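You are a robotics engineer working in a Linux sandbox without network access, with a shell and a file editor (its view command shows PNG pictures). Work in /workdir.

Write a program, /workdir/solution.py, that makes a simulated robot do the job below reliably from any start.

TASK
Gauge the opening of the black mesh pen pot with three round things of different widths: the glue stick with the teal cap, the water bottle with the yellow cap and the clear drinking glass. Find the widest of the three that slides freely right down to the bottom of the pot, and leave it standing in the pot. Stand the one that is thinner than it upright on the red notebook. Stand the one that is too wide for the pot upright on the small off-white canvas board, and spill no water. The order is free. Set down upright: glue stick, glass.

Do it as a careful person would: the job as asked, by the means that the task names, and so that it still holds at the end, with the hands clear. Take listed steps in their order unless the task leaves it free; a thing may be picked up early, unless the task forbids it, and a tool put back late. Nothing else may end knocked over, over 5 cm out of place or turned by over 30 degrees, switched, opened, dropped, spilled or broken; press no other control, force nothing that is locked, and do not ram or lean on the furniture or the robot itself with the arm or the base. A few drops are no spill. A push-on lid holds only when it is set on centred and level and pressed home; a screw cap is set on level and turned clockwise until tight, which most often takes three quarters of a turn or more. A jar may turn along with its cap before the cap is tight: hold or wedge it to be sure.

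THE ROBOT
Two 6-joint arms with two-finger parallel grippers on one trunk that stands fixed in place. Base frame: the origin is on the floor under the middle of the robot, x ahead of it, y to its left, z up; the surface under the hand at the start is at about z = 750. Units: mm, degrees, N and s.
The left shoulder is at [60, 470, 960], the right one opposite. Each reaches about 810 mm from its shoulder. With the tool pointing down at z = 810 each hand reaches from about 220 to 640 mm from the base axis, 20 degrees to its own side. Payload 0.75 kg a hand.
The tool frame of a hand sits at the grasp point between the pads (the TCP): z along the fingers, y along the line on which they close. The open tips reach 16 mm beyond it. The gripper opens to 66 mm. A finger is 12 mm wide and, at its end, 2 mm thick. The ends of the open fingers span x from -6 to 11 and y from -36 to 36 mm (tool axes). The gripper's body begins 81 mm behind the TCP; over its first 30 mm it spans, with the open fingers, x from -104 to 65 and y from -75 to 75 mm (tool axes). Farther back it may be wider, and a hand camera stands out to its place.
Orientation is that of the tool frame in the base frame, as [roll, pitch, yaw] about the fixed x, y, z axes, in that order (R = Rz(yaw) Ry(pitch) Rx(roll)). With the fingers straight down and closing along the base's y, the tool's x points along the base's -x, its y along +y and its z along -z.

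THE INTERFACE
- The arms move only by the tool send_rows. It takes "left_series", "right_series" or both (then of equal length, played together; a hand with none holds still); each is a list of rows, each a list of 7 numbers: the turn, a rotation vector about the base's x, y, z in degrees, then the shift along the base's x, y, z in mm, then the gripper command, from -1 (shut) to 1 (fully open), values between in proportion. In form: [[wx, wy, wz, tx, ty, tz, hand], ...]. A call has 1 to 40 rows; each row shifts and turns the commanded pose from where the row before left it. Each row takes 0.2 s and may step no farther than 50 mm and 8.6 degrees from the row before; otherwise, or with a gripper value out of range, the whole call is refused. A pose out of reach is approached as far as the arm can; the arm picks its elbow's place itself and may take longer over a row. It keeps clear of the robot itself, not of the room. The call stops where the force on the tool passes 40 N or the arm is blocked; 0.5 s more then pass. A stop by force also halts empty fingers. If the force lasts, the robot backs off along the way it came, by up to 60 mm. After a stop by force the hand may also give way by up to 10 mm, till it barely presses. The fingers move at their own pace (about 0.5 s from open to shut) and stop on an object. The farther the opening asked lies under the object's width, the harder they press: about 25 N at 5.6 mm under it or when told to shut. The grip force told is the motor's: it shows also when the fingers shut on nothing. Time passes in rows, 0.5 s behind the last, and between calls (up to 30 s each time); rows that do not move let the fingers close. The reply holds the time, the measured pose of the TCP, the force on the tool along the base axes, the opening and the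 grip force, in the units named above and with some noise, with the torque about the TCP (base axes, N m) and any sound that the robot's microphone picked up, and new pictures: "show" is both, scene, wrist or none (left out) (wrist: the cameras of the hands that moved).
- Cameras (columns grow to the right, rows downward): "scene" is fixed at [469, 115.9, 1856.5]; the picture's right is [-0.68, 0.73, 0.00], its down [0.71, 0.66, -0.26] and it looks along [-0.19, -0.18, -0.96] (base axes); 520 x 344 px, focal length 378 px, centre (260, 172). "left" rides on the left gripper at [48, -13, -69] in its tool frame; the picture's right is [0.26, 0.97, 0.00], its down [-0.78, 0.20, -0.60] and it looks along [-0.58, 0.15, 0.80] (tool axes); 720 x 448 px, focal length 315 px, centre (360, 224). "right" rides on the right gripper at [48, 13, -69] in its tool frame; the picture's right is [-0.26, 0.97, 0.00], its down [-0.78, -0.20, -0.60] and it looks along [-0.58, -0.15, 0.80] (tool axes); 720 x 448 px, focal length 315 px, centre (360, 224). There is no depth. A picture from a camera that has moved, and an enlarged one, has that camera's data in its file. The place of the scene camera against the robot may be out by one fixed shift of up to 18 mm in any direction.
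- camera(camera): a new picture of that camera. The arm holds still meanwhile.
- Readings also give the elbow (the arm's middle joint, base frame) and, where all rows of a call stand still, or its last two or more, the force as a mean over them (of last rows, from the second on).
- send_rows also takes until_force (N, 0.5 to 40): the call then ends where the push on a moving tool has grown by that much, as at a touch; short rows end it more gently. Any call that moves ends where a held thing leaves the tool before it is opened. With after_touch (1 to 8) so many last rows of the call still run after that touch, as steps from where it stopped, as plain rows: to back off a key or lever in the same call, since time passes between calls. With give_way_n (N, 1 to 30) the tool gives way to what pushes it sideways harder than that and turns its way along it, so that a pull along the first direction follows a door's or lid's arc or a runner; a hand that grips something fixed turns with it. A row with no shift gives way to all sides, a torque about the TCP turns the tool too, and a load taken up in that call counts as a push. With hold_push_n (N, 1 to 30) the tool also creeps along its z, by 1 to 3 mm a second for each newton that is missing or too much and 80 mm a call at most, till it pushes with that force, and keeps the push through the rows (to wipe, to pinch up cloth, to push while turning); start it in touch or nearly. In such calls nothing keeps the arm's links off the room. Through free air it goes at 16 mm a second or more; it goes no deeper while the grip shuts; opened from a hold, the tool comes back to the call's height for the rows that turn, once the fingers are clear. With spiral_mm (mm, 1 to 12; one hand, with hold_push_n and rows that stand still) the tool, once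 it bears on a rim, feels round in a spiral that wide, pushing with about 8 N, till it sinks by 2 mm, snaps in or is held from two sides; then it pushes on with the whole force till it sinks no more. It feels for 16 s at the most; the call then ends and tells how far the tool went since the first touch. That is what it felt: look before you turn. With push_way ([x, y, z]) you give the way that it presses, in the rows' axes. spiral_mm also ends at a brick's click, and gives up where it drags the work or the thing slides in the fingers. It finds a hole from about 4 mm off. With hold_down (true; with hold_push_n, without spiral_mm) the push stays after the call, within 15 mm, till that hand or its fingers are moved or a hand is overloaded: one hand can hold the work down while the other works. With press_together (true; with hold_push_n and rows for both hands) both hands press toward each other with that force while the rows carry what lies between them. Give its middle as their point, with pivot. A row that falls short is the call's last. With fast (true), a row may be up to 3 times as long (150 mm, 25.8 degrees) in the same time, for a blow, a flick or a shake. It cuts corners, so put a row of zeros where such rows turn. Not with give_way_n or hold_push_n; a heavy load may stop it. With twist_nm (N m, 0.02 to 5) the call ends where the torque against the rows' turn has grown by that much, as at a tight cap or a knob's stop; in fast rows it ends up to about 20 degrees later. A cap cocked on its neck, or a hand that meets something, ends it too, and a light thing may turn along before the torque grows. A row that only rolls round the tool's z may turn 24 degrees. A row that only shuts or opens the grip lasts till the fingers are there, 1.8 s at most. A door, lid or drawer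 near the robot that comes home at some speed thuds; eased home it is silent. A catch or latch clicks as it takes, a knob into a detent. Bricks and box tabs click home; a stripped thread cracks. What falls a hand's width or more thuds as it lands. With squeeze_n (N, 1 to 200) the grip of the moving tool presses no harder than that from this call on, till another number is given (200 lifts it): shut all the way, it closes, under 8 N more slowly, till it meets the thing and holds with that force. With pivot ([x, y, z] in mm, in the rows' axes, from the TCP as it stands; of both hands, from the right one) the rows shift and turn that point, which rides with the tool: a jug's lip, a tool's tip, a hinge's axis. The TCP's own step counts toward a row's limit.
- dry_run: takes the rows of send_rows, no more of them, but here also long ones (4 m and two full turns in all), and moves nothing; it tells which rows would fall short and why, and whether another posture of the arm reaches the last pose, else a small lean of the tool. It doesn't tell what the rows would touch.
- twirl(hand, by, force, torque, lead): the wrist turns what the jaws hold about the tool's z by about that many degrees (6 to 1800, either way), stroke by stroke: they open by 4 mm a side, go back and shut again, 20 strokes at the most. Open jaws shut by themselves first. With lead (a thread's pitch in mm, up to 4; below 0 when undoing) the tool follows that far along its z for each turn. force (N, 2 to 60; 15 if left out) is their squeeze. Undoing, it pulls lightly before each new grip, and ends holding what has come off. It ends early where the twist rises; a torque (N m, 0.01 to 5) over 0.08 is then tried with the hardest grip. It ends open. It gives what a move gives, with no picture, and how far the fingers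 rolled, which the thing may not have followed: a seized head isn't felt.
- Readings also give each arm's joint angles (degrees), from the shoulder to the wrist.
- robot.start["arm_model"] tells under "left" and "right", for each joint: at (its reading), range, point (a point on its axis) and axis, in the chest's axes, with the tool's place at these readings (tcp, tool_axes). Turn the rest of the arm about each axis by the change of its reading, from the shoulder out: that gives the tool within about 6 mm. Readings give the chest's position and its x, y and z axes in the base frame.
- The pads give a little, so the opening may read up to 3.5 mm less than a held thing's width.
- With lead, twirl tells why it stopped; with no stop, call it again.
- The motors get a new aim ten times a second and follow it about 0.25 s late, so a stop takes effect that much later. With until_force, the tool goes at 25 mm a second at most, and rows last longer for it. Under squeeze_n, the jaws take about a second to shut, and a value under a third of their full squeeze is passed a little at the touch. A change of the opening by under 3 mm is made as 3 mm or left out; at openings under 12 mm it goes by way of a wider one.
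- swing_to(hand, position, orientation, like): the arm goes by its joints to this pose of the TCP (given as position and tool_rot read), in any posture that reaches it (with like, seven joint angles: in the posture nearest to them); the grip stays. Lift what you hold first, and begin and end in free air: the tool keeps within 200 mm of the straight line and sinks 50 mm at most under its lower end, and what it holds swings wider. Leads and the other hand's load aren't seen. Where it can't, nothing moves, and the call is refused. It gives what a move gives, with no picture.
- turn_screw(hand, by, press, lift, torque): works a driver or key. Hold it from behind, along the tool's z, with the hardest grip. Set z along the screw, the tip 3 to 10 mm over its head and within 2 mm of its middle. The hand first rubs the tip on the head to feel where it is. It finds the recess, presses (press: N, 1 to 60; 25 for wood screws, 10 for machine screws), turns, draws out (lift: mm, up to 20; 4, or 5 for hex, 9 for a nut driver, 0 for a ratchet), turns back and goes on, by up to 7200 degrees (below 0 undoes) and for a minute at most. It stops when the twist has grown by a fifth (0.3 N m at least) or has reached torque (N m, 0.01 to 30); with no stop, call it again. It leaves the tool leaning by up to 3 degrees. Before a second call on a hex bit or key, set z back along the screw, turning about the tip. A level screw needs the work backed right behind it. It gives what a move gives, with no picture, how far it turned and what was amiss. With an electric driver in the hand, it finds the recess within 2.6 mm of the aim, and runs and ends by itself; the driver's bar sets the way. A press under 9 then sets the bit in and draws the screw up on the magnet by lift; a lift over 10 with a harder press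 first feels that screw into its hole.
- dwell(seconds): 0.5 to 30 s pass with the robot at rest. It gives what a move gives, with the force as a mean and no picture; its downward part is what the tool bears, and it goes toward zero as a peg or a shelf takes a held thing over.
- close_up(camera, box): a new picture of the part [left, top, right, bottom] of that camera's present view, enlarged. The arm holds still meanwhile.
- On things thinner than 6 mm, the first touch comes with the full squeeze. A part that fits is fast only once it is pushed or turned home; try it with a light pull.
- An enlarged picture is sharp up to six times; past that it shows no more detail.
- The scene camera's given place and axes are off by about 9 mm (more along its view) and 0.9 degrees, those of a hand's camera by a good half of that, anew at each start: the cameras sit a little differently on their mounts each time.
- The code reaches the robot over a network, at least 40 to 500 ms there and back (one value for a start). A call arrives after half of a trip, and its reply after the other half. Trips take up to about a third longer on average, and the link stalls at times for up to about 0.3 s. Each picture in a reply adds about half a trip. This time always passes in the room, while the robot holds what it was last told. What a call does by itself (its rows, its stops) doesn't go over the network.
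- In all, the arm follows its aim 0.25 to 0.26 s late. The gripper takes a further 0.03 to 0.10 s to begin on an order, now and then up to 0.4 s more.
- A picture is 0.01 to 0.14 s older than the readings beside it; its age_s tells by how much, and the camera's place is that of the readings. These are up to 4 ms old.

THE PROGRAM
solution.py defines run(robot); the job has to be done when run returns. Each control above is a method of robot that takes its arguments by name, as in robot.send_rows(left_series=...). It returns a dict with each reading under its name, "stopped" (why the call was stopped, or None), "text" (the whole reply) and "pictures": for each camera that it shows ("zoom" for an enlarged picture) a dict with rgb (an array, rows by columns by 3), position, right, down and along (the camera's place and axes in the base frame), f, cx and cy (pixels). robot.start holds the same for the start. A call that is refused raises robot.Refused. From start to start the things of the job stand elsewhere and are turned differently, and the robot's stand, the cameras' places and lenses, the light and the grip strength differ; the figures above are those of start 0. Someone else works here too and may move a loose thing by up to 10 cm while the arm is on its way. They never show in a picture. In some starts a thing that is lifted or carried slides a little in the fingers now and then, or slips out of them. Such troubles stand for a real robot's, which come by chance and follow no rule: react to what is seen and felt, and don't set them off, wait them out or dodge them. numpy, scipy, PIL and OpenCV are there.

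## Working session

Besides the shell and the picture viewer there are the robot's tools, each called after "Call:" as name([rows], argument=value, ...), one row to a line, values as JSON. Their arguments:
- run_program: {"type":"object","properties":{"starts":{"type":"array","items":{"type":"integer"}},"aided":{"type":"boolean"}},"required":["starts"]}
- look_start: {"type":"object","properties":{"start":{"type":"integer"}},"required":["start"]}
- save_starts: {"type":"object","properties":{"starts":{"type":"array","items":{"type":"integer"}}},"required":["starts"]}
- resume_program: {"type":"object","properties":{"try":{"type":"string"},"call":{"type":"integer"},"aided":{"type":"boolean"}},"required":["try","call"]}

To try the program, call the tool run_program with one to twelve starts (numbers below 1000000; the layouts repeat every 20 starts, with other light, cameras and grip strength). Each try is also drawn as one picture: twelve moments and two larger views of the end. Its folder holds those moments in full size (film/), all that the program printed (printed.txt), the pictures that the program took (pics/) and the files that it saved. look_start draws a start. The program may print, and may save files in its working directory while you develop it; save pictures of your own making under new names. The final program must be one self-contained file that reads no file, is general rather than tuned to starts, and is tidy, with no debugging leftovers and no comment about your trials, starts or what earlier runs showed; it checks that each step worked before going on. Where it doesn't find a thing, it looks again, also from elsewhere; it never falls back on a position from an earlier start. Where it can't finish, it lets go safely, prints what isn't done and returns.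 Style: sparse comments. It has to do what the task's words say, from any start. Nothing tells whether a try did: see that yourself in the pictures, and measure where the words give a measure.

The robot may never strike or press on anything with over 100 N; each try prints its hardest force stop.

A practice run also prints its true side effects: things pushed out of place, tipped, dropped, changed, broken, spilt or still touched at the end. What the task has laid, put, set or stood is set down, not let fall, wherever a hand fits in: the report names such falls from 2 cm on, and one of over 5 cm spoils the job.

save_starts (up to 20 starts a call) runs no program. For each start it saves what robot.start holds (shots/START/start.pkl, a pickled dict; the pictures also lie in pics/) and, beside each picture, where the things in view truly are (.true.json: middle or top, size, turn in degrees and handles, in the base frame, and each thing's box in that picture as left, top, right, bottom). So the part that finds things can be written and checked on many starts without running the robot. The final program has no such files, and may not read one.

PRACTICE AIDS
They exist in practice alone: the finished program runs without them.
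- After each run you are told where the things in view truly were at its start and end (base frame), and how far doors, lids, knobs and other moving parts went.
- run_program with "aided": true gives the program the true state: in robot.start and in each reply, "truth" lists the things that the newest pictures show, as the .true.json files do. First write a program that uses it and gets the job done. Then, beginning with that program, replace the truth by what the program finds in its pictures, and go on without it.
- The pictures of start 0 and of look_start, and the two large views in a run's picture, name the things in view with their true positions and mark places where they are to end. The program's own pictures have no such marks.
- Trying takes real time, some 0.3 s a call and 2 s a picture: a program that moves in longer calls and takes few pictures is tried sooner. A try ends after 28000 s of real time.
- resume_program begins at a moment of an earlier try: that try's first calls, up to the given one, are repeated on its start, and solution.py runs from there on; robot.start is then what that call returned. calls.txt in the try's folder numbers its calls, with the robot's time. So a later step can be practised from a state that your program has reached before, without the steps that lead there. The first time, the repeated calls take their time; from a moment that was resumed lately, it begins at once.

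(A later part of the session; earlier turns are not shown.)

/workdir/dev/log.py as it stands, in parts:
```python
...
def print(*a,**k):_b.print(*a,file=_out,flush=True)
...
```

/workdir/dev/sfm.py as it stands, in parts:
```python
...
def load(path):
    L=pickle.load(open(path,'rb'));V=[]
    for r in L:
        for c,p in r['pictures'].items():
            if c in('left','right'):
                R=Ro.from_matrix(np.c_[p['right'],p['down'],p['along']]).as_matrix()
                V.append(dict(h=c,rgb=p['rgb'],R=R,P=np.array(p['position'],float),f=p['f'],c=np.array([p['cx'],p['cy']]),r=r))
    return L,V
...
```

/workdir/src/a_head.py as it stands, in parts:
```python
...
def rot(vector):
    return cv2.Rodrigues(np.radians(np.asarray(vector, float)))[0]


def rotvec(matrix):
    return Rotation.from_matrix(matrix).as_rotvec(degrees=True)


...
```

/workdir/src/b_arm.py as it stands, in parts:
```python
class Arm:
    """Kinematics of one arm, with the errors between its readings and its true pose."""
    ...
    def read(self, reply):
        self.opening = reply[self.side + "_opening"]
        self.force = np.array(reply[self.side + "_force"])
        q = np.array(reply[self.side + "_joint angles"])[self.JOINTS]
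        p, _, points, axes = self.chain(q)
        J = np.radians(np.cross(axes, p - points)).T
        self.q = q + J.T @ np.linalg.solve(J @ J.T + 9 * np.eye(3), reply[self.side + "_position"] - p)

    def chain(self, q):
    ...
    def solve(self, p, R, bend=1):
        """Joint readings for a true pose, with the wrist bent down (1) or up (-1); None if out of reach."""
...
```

View /workdir/v/a.png

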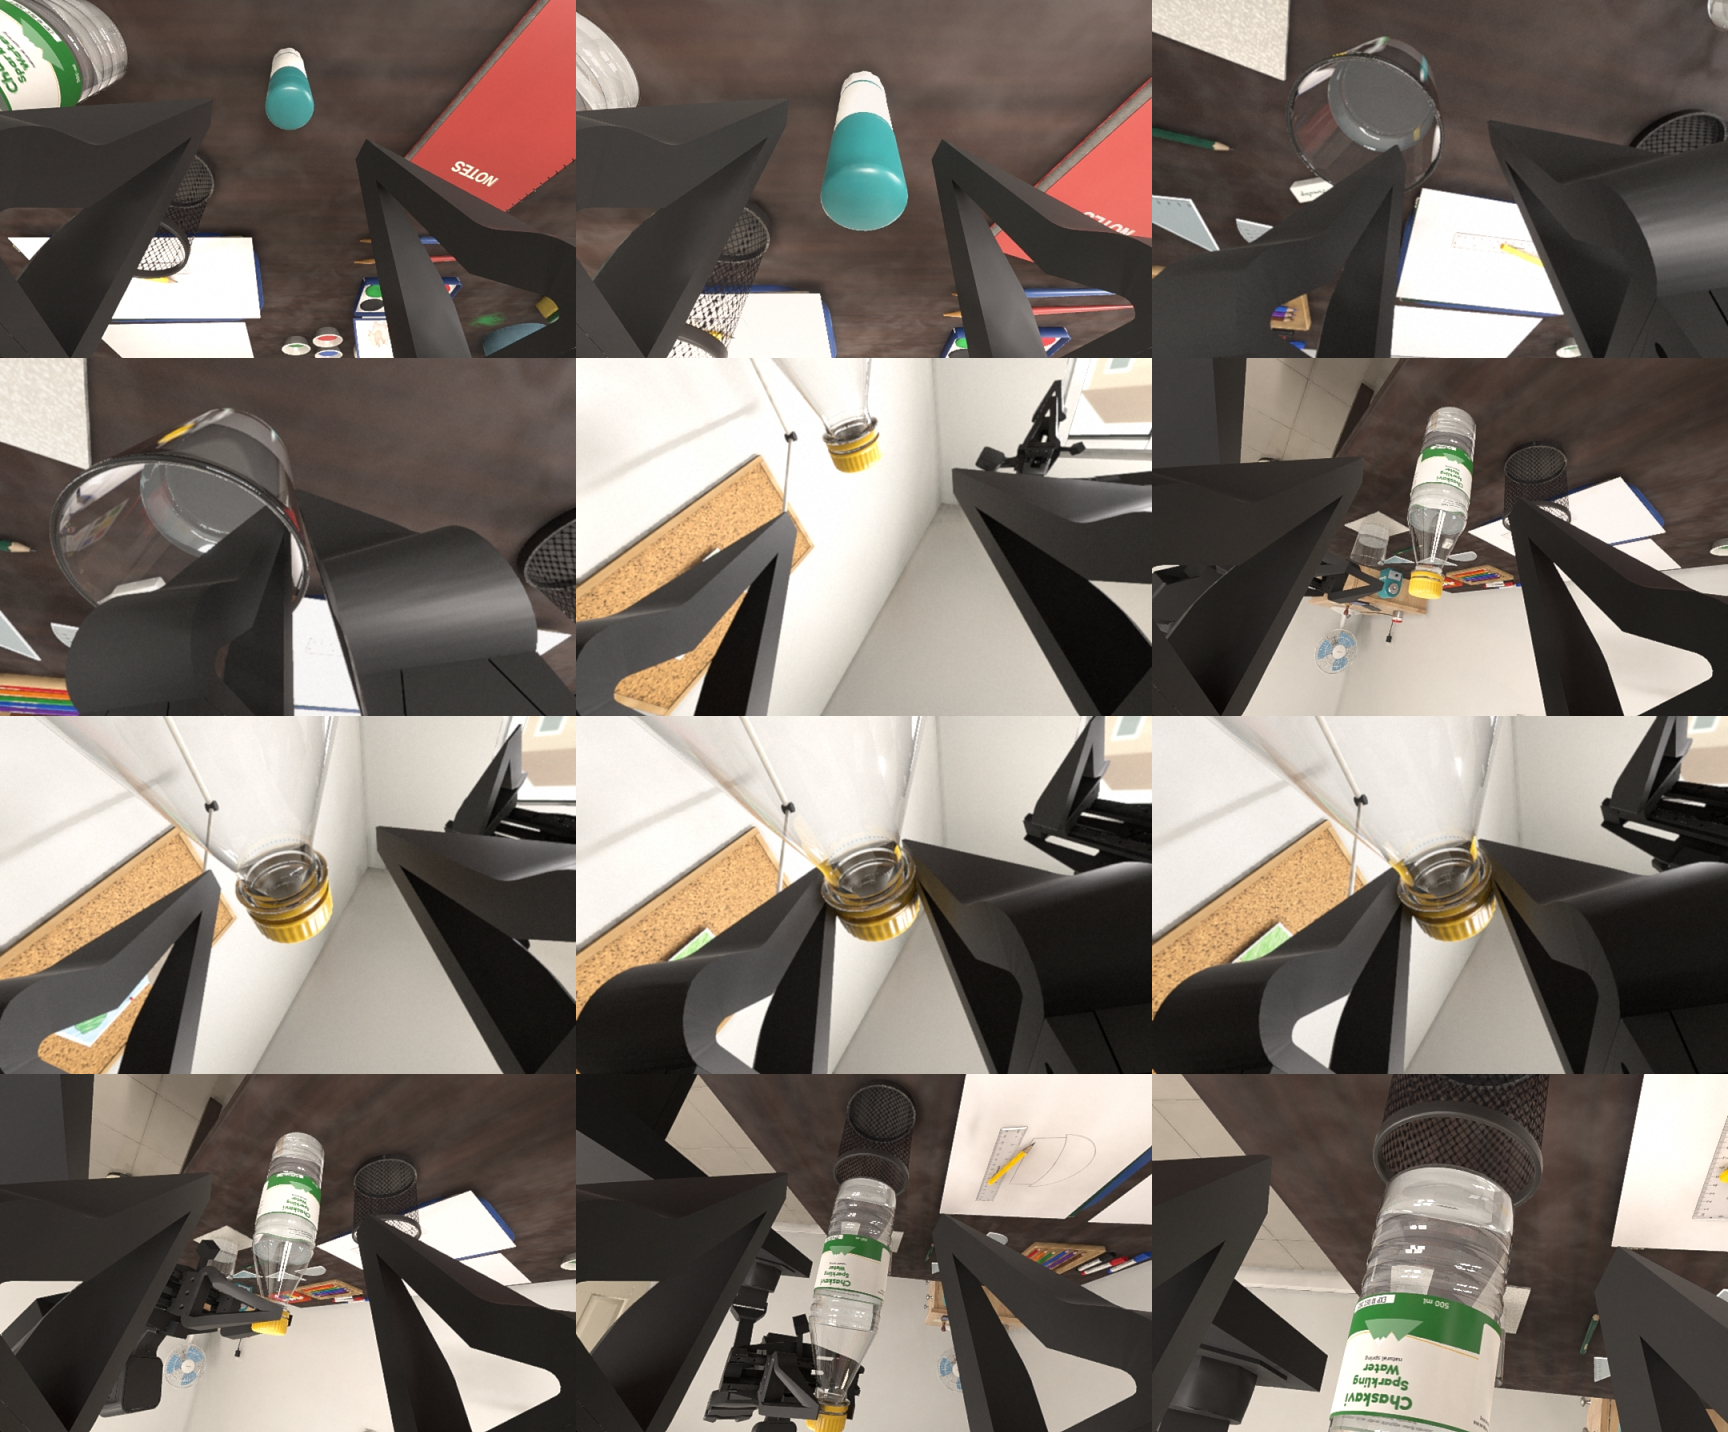

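```bash
cd /workdir && cat > dev/t8.py <<'E'
exec(open('/workdir/dev/off.py').read())
L=pickle.load(open(sys.argv[1]+'/log.pkl','rb'));side=sys.argv[2];a=Arm(side,L[0][2]);p,R=a.chain(a.q)[:2];qc=a.q.copy()
def ik(q,p,R):
    q=q.copy()
    for _ in range(8):
        pp,RR,pts,ax=a.chain(q);J=np.r_[np.radians(np.cross(ax,pp-pts)).T,ax.T];q+=np.linalg.solve(J,np.r_[p-pp,rotvec(R@RR.T)])
    return q
np.set_printoptions(precision=2,formatter={'float':lambda x:'%5.2f'%x})
for i,(n,k,r) in enumerate(L):
    if n=='swing_to' and k['hand']==side:a.read(r);qc=a.q.copy();p,R=a.chain(qc)[:2];print('swing')
    if side+'_series' in k:
        q0=a.q.copy();c0=qc.copy();a.read(r)
        for w in k[side+'_series']:p=p+w[3:6];R=rot(w[:3])@R;qc=ik(qc,p,R)
        if int(sys.argv[3])<=i<=int(sys.argv[4]):print(i,len(k[side+'_series']),'dc',np.clip(qc-c0,-9,9),'dq',np.clip(a.q-q0,-9,9),'s',qc-a.q)
E
python3 dev/t8.py runs/010_start1 left 20 72
```

```text
22 26 dc [ 2.55 -9.00  9.00 -9.00 -9.00 -9.00] dq [ 1.31 -9.00  9.00 -9.00 -9.00 -9.00] s [ 0.73 -0.70  1.17 -1.34 -0.97  0.80]
25 3 dc [-0.00 -0.00 -0.00  0.00  0.00 -0.00] dq [ 0.10 -0.27  0.28 -0.10 -0.13 -0.40] s [ 0.63 -0.43  0.89 -1.24 -0.84  1.20]
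26 12 dc [ 6.47  9.00 -9.00  1.61 -2.96  8.21] dq [ 6.74  9.00 -9.00  0.72 -4.67  8.60] s [ 0.37  1.53 -1.77 -0.35  0.87  0.81]
27 1 dc [ 0.01  1.75 -2.67  0.78  1.81 -0.18] dq [ 0.12  1.96 -2.91  0.57  2.07  0.30] s [ 0.26  1.32 -1.53 -0.13  0.61  0.33]
29 1 dc [-0.20 -0.21  0.49  0.20 -0.50 -0.45] dq [-0.15  0.06 -0.20  0.62  0.12 -0.40] s [ 0.22  1.05 -0.84 -0.55 -0.01  0.27]
30 1 dc [-0.05 -0.26  0.68 -0.42 -0.62 -0.05] dq [-0.11  0.02  0.24 -0.10 -0.68 -0.60] s [ 0.28  0.77 -0.40 -0.86  0.06  0.82]
31 1 dc [ 0.06 -0.28  0.44 -0.30  0.07  0.54] dq [ 0.07  0.01  0.97 -0.41 -0.43  0.80] s [ 0.27  0.48 -0.93 -0.76  0.56  0.56]
32 1 dc [-0.01 -0.29 -0.54  0.10  0.49 -0.27] dq [ 0.05 -0.02  0.04 -0.08  0.53  0.00] s [ 0.21  0.21 -1.50 -0.57  0.52  0.29]
33 1 dc [-0.06 -0.26 -0.59  0.18 -0.04 -0.26] dq [-0.00 -0.00 -0.81 -0.00  0.10 -0.30] s [ 0.16 -0.04 -1.29 -0.39  0.38  0.34]
34 8 dc [-0.06  5.28  5.21  0.16 -9.00  0.13] dq [-0.08  3.50  5.27  0.20 -9.00 -0.10] s [ 0.19  1.73 -1.34 -0.43  0.54  0.56]
35 2 dc [ 0.03  2.06 -0.49 -0.00  0.31  0.12] dq [-0.02  2.12  0.04  0.29 -0.08 -0.20] s [ 0.24  1.67 -1.88 -0.73  0.93  0.88]
36 1 dc [ 0.05 -0.09 -0.44 -0.30  0.34  0.32] dq [ 0.01  0.05 -0.14 -0.30  0.19  0.60] s [ 0.29  1.53 -2.18 -0.73  1.08  0.61]
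37 1 dc [ 0.05 -0.15 -0.30 -0.01  0.14 -0.27] dq [-0.00 -0.01 -0.42 -0.00  0.29 -0.40] s [ 0.34  1.40 -2.06 -0.74  0.93  0.74]
39 3 dc [-0.00  0.00 -0.00  0.00  0.00 -0.00] dq [ 0.01  0.03 -0.09  0.00 -0.00 -0.00] s [ 0.33  1.36 -1.97 -0.75  0.93  0.74]
41 6 dc [-0.00 -2.29 -1.25  0.02  3.53 -0.05] dq [ 0.07 -0.11 -1.39 -0.01  3.71  0.00] s [ 0.26 -0.81 -1.82 -0.71  0.75  0.70]
43 2 dc [-0.06 -2.07 -0.04 -0.00 -0.11  0.01] dq [ 0.02 -2.12 -0.20  0.01  0.21  0.00] s [ 0.18 -0.77 -1.67 -0.72  0.44  0.71]
45 30 dc [-9.00 -9.00  9.00 -0.08 -7.46  0.91] dq [-9.00 -9.00  9.00 -0.01 -7.22  0.50] s [ 0.20 -0.27 -0.93 -0.79  0.20  1.11]
47 2 dc [-0.61  0.86  0.42  0.01 -0.33 -0.35] dq [-0.59 -0.06  0.60  0.10 -0.41 -0.00] s [ 0.19  0.65 -1.11 -0.89  0.28  0.77]
48 1 dc [-0.02  0.94 -0.21 -0.10  0.08 -0.36] dq [-0.13 -0.04  0.03 -0.01  0.24 -0.70] s [ 0.29  1.63 -1.36 -0.98  0.13  1.10]
49 1 dc [ 0.10  1.00 -0.28 -0.09 -0.13  0.34] dq [ 0.02  0.74 -0.05 -0.39 -0.25  0.80] s [ 0.38  1.88 -1.58 -0.67  0.25  0.65]
50 1 dc [ 0.09  0.24 -0.20  0.30  0.10 -0.46] dq [ 0.18  0.42 -0.22 -0.00  0.24 -0.10] s [ 0.28  1.71 -1.56 -0.37  0.10  0.29]
51 1 dc [-0.09 -0.18  0.04  0.30 -0.16 -0.35] dq [ 0.01 -0.00 -0.20  0.60  0.00 -0.90] s [ 0.18  1.53 -1.32 -0.67 -0.05  0.84]
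52 1 dc [-0.10 -0.17  0.23 -0.30 -0.15  0.55] dq [-0.08 -0.02 -0.01  0.01 -0.00 -0.00] s [ 0.17  1.38 -1.08 -0.98 -0.20  1.39]
53 1 dc [-0.02 -0.15  0.24 -0.31 -0.14  0.55] dq [-0.05  0.04 -0.03 -0.52  0.01  1.00] s [ 0.20  1.19 -0.81 -0.76 -0.35  0.94]
54 1 dc [ 0.03 -0.20  0.28  0.21 -0.16 -0.45] dq [ 0.03  0.03  0.29 -0.09 -0.72  0.20] s [ 0.20  0.96 -0.82 -0.46  0.21  0.29]
55 1 dc [ 0.00 -0.23 -0.01  0.30  0.55 -0.66] dq [ 0.01  0.01  0.03  0.50  0.52 -0.90] s [ 0.20  0.73 -0.86 -0.66  0.24  0.54]
56 1 dc [-0.01 -0.23 -0.05 -0.20  0.05  0.25] dq [-0.04 -0.02  0.03 -0.01  0.33 -0.10] s [ 0.23  0.52 -0.95 -0.85 -0.04  0.88]
57 1 dc [ 0.03 -0.20 -0.09 -0.19 -0.29  0.35] dq [-0.13 -0.01 -0.03 -0.17 -0.05 -0.00] s [ 0.38  0.33 -1.01 -0.87 -0.28  1.24]
58 1 dc [ 0.16 -0.19 -0.06 -0.03 -0.23  0.36] dq [ 0.07 -0.02 -0.01 -0.21 -0.20  0.80] s [ 0.48  0.16 -1.06 -0.68 -0.31  0.80]
59 1 dc [ 0.09 -0.18 -0.05  0.21 -0.04 -0.46] dq [ 0.01 -0.01 -0.01  0.10 -0.10 -0.30] s [ 0.55 -0.01 -1.10 -0.58 -0.25  0.64]
61 4 dc [ 0.08  1.11  0.64  0.09 -1.89 -0.13] dq [ 0.22 -0.04  0.20  0.11 -1.89 -0.30] s [ 0.41  1.14 -0.65 -0.60 -0.26  0.80]
63 4 dc [-0.14  1.20  0.38  0.00  0.02  0.14] dq [ 0.02  0.70  0.57  0.01 -0.52 -0.00] s [ 0.25  1.64 -0.85 -0.61  0.27  0.94]
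65 2 dc [-0.16  0.49 -0.18 -0.01  0.52  0.13] dq [-0.03  0.18  0.10 -0.01  0.11  0.20] s [ 0.13  1.96 -1.13 -0.60  0.68  0.87]
67 3 dc [ 0.00  0.00  0.00 -0.00 -0.00  0.00] dq [-0.12  0.34 -0.04 -0.01  0.12  0.00] s [ 0.25  1.62 -1.09 -0.59  0.55  0.87]
69 8 dc [-0.01 -6.86 -5.07  0.07  9.00 -0.17] dq [-0.07 -4.53 -5.05  0.11  9.00 -0.10] s [ 0.31 -0.71 -1.11 -0.63  0.33  0.80]
71 12 dc [-0.53 -9.00  7.75  0.23  9.00 -9.00] dq [-0.89 -9.00  5.71  0.41  9.00 -9.00] s [ 0.67 -0.98  0.94 -0.81 -1.03  0.73]
```

```bash
cd /workdir && python3 dev/t8.py runs/010_start1 right 76 200 | sed 's/dc.*dq/dq/' | awk 'NR%1==0' | head -70
```

```text
76 1 dq [-0.00  0.00 -0.45 -0.10 -0.54 -0.10] s [ 0.37  0.26 -1.10 -0.87  0.22  0.64]
78 1 dq [-0.00 -0.00  0.00 -0.00  0.10  0.20] s [ 0.34 -0.14 -0.67 -0.79  0.44  0.68]
79 1 dq [ 0.01 -0.01  0.37  0.00  0.08  0.10] s [ 0.29 -0.54 -0.61 -0.72  0.58  0.62]
80 1 dq [ 0.01 -0.00  0.06  0.01  0.25 -0.00] s [ 0.23 -0.93 -0.62 -0.65  0.47  0.56]
81 1 dq [-0.03 -0.05 -0.00  0.09  0.27 -0.10] s [ 0.20 -1.26 -0.64 -0.68  0.08  0.60]
82 1 dq [-0.03 -0.06 -0.02 -0.01 -0.49  0.00] s [ 0.19 -1.52 -0.65 -0.69  0.18  0.65]
83 1 dq [-0.02 -0.24  0.03  0.03  0.00 -0.00] s [ 0.21 -1.55 -0.69 -0.74  0.29  0.68]
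84 7 dq [-0.03  1.58  4.71 -0.01 -8.58  0.00] s [ 0.25  0.96 -0.56 -0.82 -0.03  0.86]
85 3 dq [-0.02  2.93  0.24 -0.11 -0.56  0.00] s [ 0.31  1.00 -1.48 -0.73  0.58  0.88]
86 1 dq [ 0.02  0.09 -0.56  0.01  0.44 -0.00] s [ 0.35  0.92 -1.76 -0.66  0.69  0.91]
87 1 dq [ 0.01  0.12 -0.57  0.00  0.31  0.30] s [ 0.39  0.71 -1.45 -0.59  0.49  0.65]
89 3 dq [-0.02  0.06 -0.22 -0.01  0.00  0.00] s [ 0.41  0.65 -1.23 -0.58  0.49  0.65]
91 4 dq [ 0.05 -0.01 -0.43 -0.08  1.98 -0.10] s [ 0.36 -0.84 -1.78 -0.49  1.00  0.72]
93 2 dq [-0.01 -0.07 -0.91  0.30  1.08  0.30] s [ 0.33 -2.15 -1.59 -0.71  0.48  0.52]
94 2 dq [ 0.01 -1.01 -0.05  0.00 -0.15 -0.40] s [ 0.28 -2.45 -1.35 -0.92  0.11  0.70]
96 21 dq [-9.00 -9.00  9.00 -0.52 -9.00  1.50] s [ 0.05 -1.72 -0.38 -0.75 -0.15  0.94]
98 2 dq [-0.91 -0.03  0.95  0.69 -0.96 -0.40] s [ 0.24 -0.36 -0.30 -1.06 -0.15  0.83]
99 2 dq [ 0.00  0.17  0.27 -0.20 -0.21 -0.10] s [ 0.42  0.90 -0.57 -1.16  0.07  0.79]
100 1 dq [ 0.05  1.22  0.02 -0.18  0.01 -0.20] s [ 0.54  0.97 -0.92 -1.09  0.29  0.94]
101 1 dq [ 0.21  0.20 -0.01 -0.10  0.40 -0.00] s [ 0.47  0.84 -1.24 -0.92  0.11  1.11]
102 1 dq [ 0.01 -0.00 -0.01 -0.10 -0.01  0.60] s [ 0.38  0.72 -1.55 -0.68 -0.07  0.69]
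103 1 dq [ 0.06  0.02 -0.69  0.18 -0.00 -0.40] s [ 0.23  0.58 -1.16 -0.61 -0.25  0.66]
104 1 dq [-0.12  0.00 -0.07  0.39 -0.28 -0.30] s [ 0.21  0.43 -0.71 -0.93 -0.15  0.94]
105 1 dq [-0.02  0.01  0.17 -0.11 -0.02  0.00] s [ 0.20  0.27 -0.42 -1.15 -0.02  1.21]
106 1 dq [-0.05 -0.01  0.29 -0.18 -0.01  0.40] s [ 0.24  0.12 -0.42 -1.18  0.11  1.08]
108 6 dq [-0.00  0.87  0.93 -0.30 -2.27  0.20] s [ 0.28  1.00 -0.49 -0.95 -0.25  0.82]
110 2 dq [ 0.35  0.25  0.16 -0.02 -0.44 -0.10] s [-0.02  1.64 -0.76 -0.67 -0.16  0.59]
112 2 dq [-0.01  0.35 -0.08  0.60 -0.07 -0.40] s [-0.32  1.95 -0.95 -0.98  0.00  0.76]
114 3 dq [ 0.01  0.03 -0.09  0.01  0.09 -0.00] s [-0.33  1.91 -0.86 -0.99 -0.09  0.76]
116 7 dq [-0.86 -3.15 -3.69 -0.18  9.00 -0.10] s [ 0.21 -1.14 -0.82 -1.00 -0.13  0.84]
118 10 dq [-6.21 -9.00 -9.00 -0.01  8.57 -5.10] s [ 0.27 -1.34 -0.16 -1.01 -0.55  0.73]
swing
120 3 dq [-0.01 -0.01  0.04  0.00 -0.01  0.20] s [ 0.01  0.01 -0.04 -0.00  0.01 -0.20]
121 13 dq [ 9.00 -9.00  9.00  1.99 -9.00 -9.00] s [ 0.02 -1.10  0.07 -0.19  0.36 -0.38]
122 8 dq [ 9.00  9.00 -9.00 -1.09 -7.49  9.00] s [-0.10  0.24 -1.09 -0.43  0.07  0.27]
123 1 dq [-0.05  1.18 -1.44 -0.48 -0.02  0.80] s [-0.34  0.12 -0.97 -0.54  0.27  0.23]
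127 9 dq [-0.29  7.39 -9.00 -0.51  9.00  0.40] s [-0.21 -0.06 -1.10 -0.09  0.88 -0.15]
128 1 dq [-0.01  0.03 -0.36  0.20  1.02 -0.30] s [-0.17 -0.30 -1.05  0.08  0.50 -0.30]
129 1 dq [ 0.01 -0.01 -0.07  0.50 -0.21 -0.30] s [-0.15 -0.53 -0.92 -0.24  0.33 -0.14]
130 1 dq [ 0.12  0.03 -0.07  0.29 -0.09 -0.10] s [-0.24 -0.80 -0.72 -0.86  0.26  0.13]
131 1 dq [-0.06 -0.00 -0.00 -1.31 -0.20  0.40] s [-0.27 -1.07 -0.52 -0.16  0.38 -0.00]
132 1 dq [-0.16 -0.01 -0.03  0.92  0.20 -0.10] s [-0.13 -1.33 -0.29 -0.38  0.31 -0.06]
133 1 dq [ 0.04 -0.02  0.02 -0.21 -0.01 -0.00] s [-0.04 -1.57 -0.08 -0.40  0.25 -0.10]
134 1 dq [ 0.03 -0.02  0.04 -0.01 -0.00 -0.00] s [ 0.03 -1.79  0.09 -0.40  0.19 -0.14]
135 1 dq [ 0.14  0.00  0.06  0.02 -0.01  0.00] s [-0.05 -2.02  0.19 -0.42  0.14 -0.18]
136 1 dq [ 0.02 -0.08  0.27 -0.00  0.01 -0.00] s [-0.14 -2.16  0.02 -0.44  0.08 -0.22]
137 1 dq [-0.02 -0.00  0.01  0.01 -0.40 -0.20] s [-0.22 -2.29 -0.17 -0.47  0.42 -0.06]
139 3 dq [-0.00 -0.10  0.02  0.00  0.10  0.10] s [-0.21 -2.19 -0.19 -0.47  0.32 -0.16]
142 5 dq [ 0.02 -2.18  0.09 -0.01  3.21  0.10] s [-0.23 -3.23 -0.20 -0.48  0.25 -0.23]
144 2 dq [ 0.01 -1.26  0.10 -0.00  0.17  0.00] s [-0.26 -3.04 -0.27 -0.48 -0.01 -0.32]
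148 13 dq [-0.02 -9.00 -2.74  0.01  9.00 -0.40] s [-0.29 -3.00 -1.27 -0.62  0.24  0.18]
149 1 dq [ 0.02 -0.96 -0.13 -0.01  0.31 -0.00] s [-0.31 -3.01 -0.94 -0.57  0.00  0.43]
150 18 dq [-6.86  9.00 -9.00 -0.31  9.00  0.70] s [-0.28 -0.55 -1.56 -0.32  0.10  0.11]
151 2 dq [-0.04  1.92 -0.60  0.51  0.21 -0.50] s [-0.22 -0.73 -1.59 -0.53  0.74  0.19]
152 1 dq [ 0.01 -0.01 -0.24 -0.00  1.30 -0.10] s [-0.17 -0.82 -1.54 -0.74  0.13  0.40]
153 1 dq [-0.00  0.06 -0.09  0.00 -0.11  0.10] s [-0.12 -0.96 -1.43 -0.92 -0.34  0.48]
154 1 dq [ 0.01 -0.01 -0.03 -0.90 -0.60  0.50] s [-0.08 -1.10 -1.28 -0.21 -0.21  0.07]
155 1 dq [ 0.00  0.01 -0.07  1.10  0.00 -0.50] s [-0.04 -1.26 -1.03 -0.59 -0.10  0.13]
156 1 dq [-0.03  0.02 -0.01 -0.69  0.00  0.30] s [ 0.02 -1.44 -0.77 -0.31  0.00 -0.06]
```

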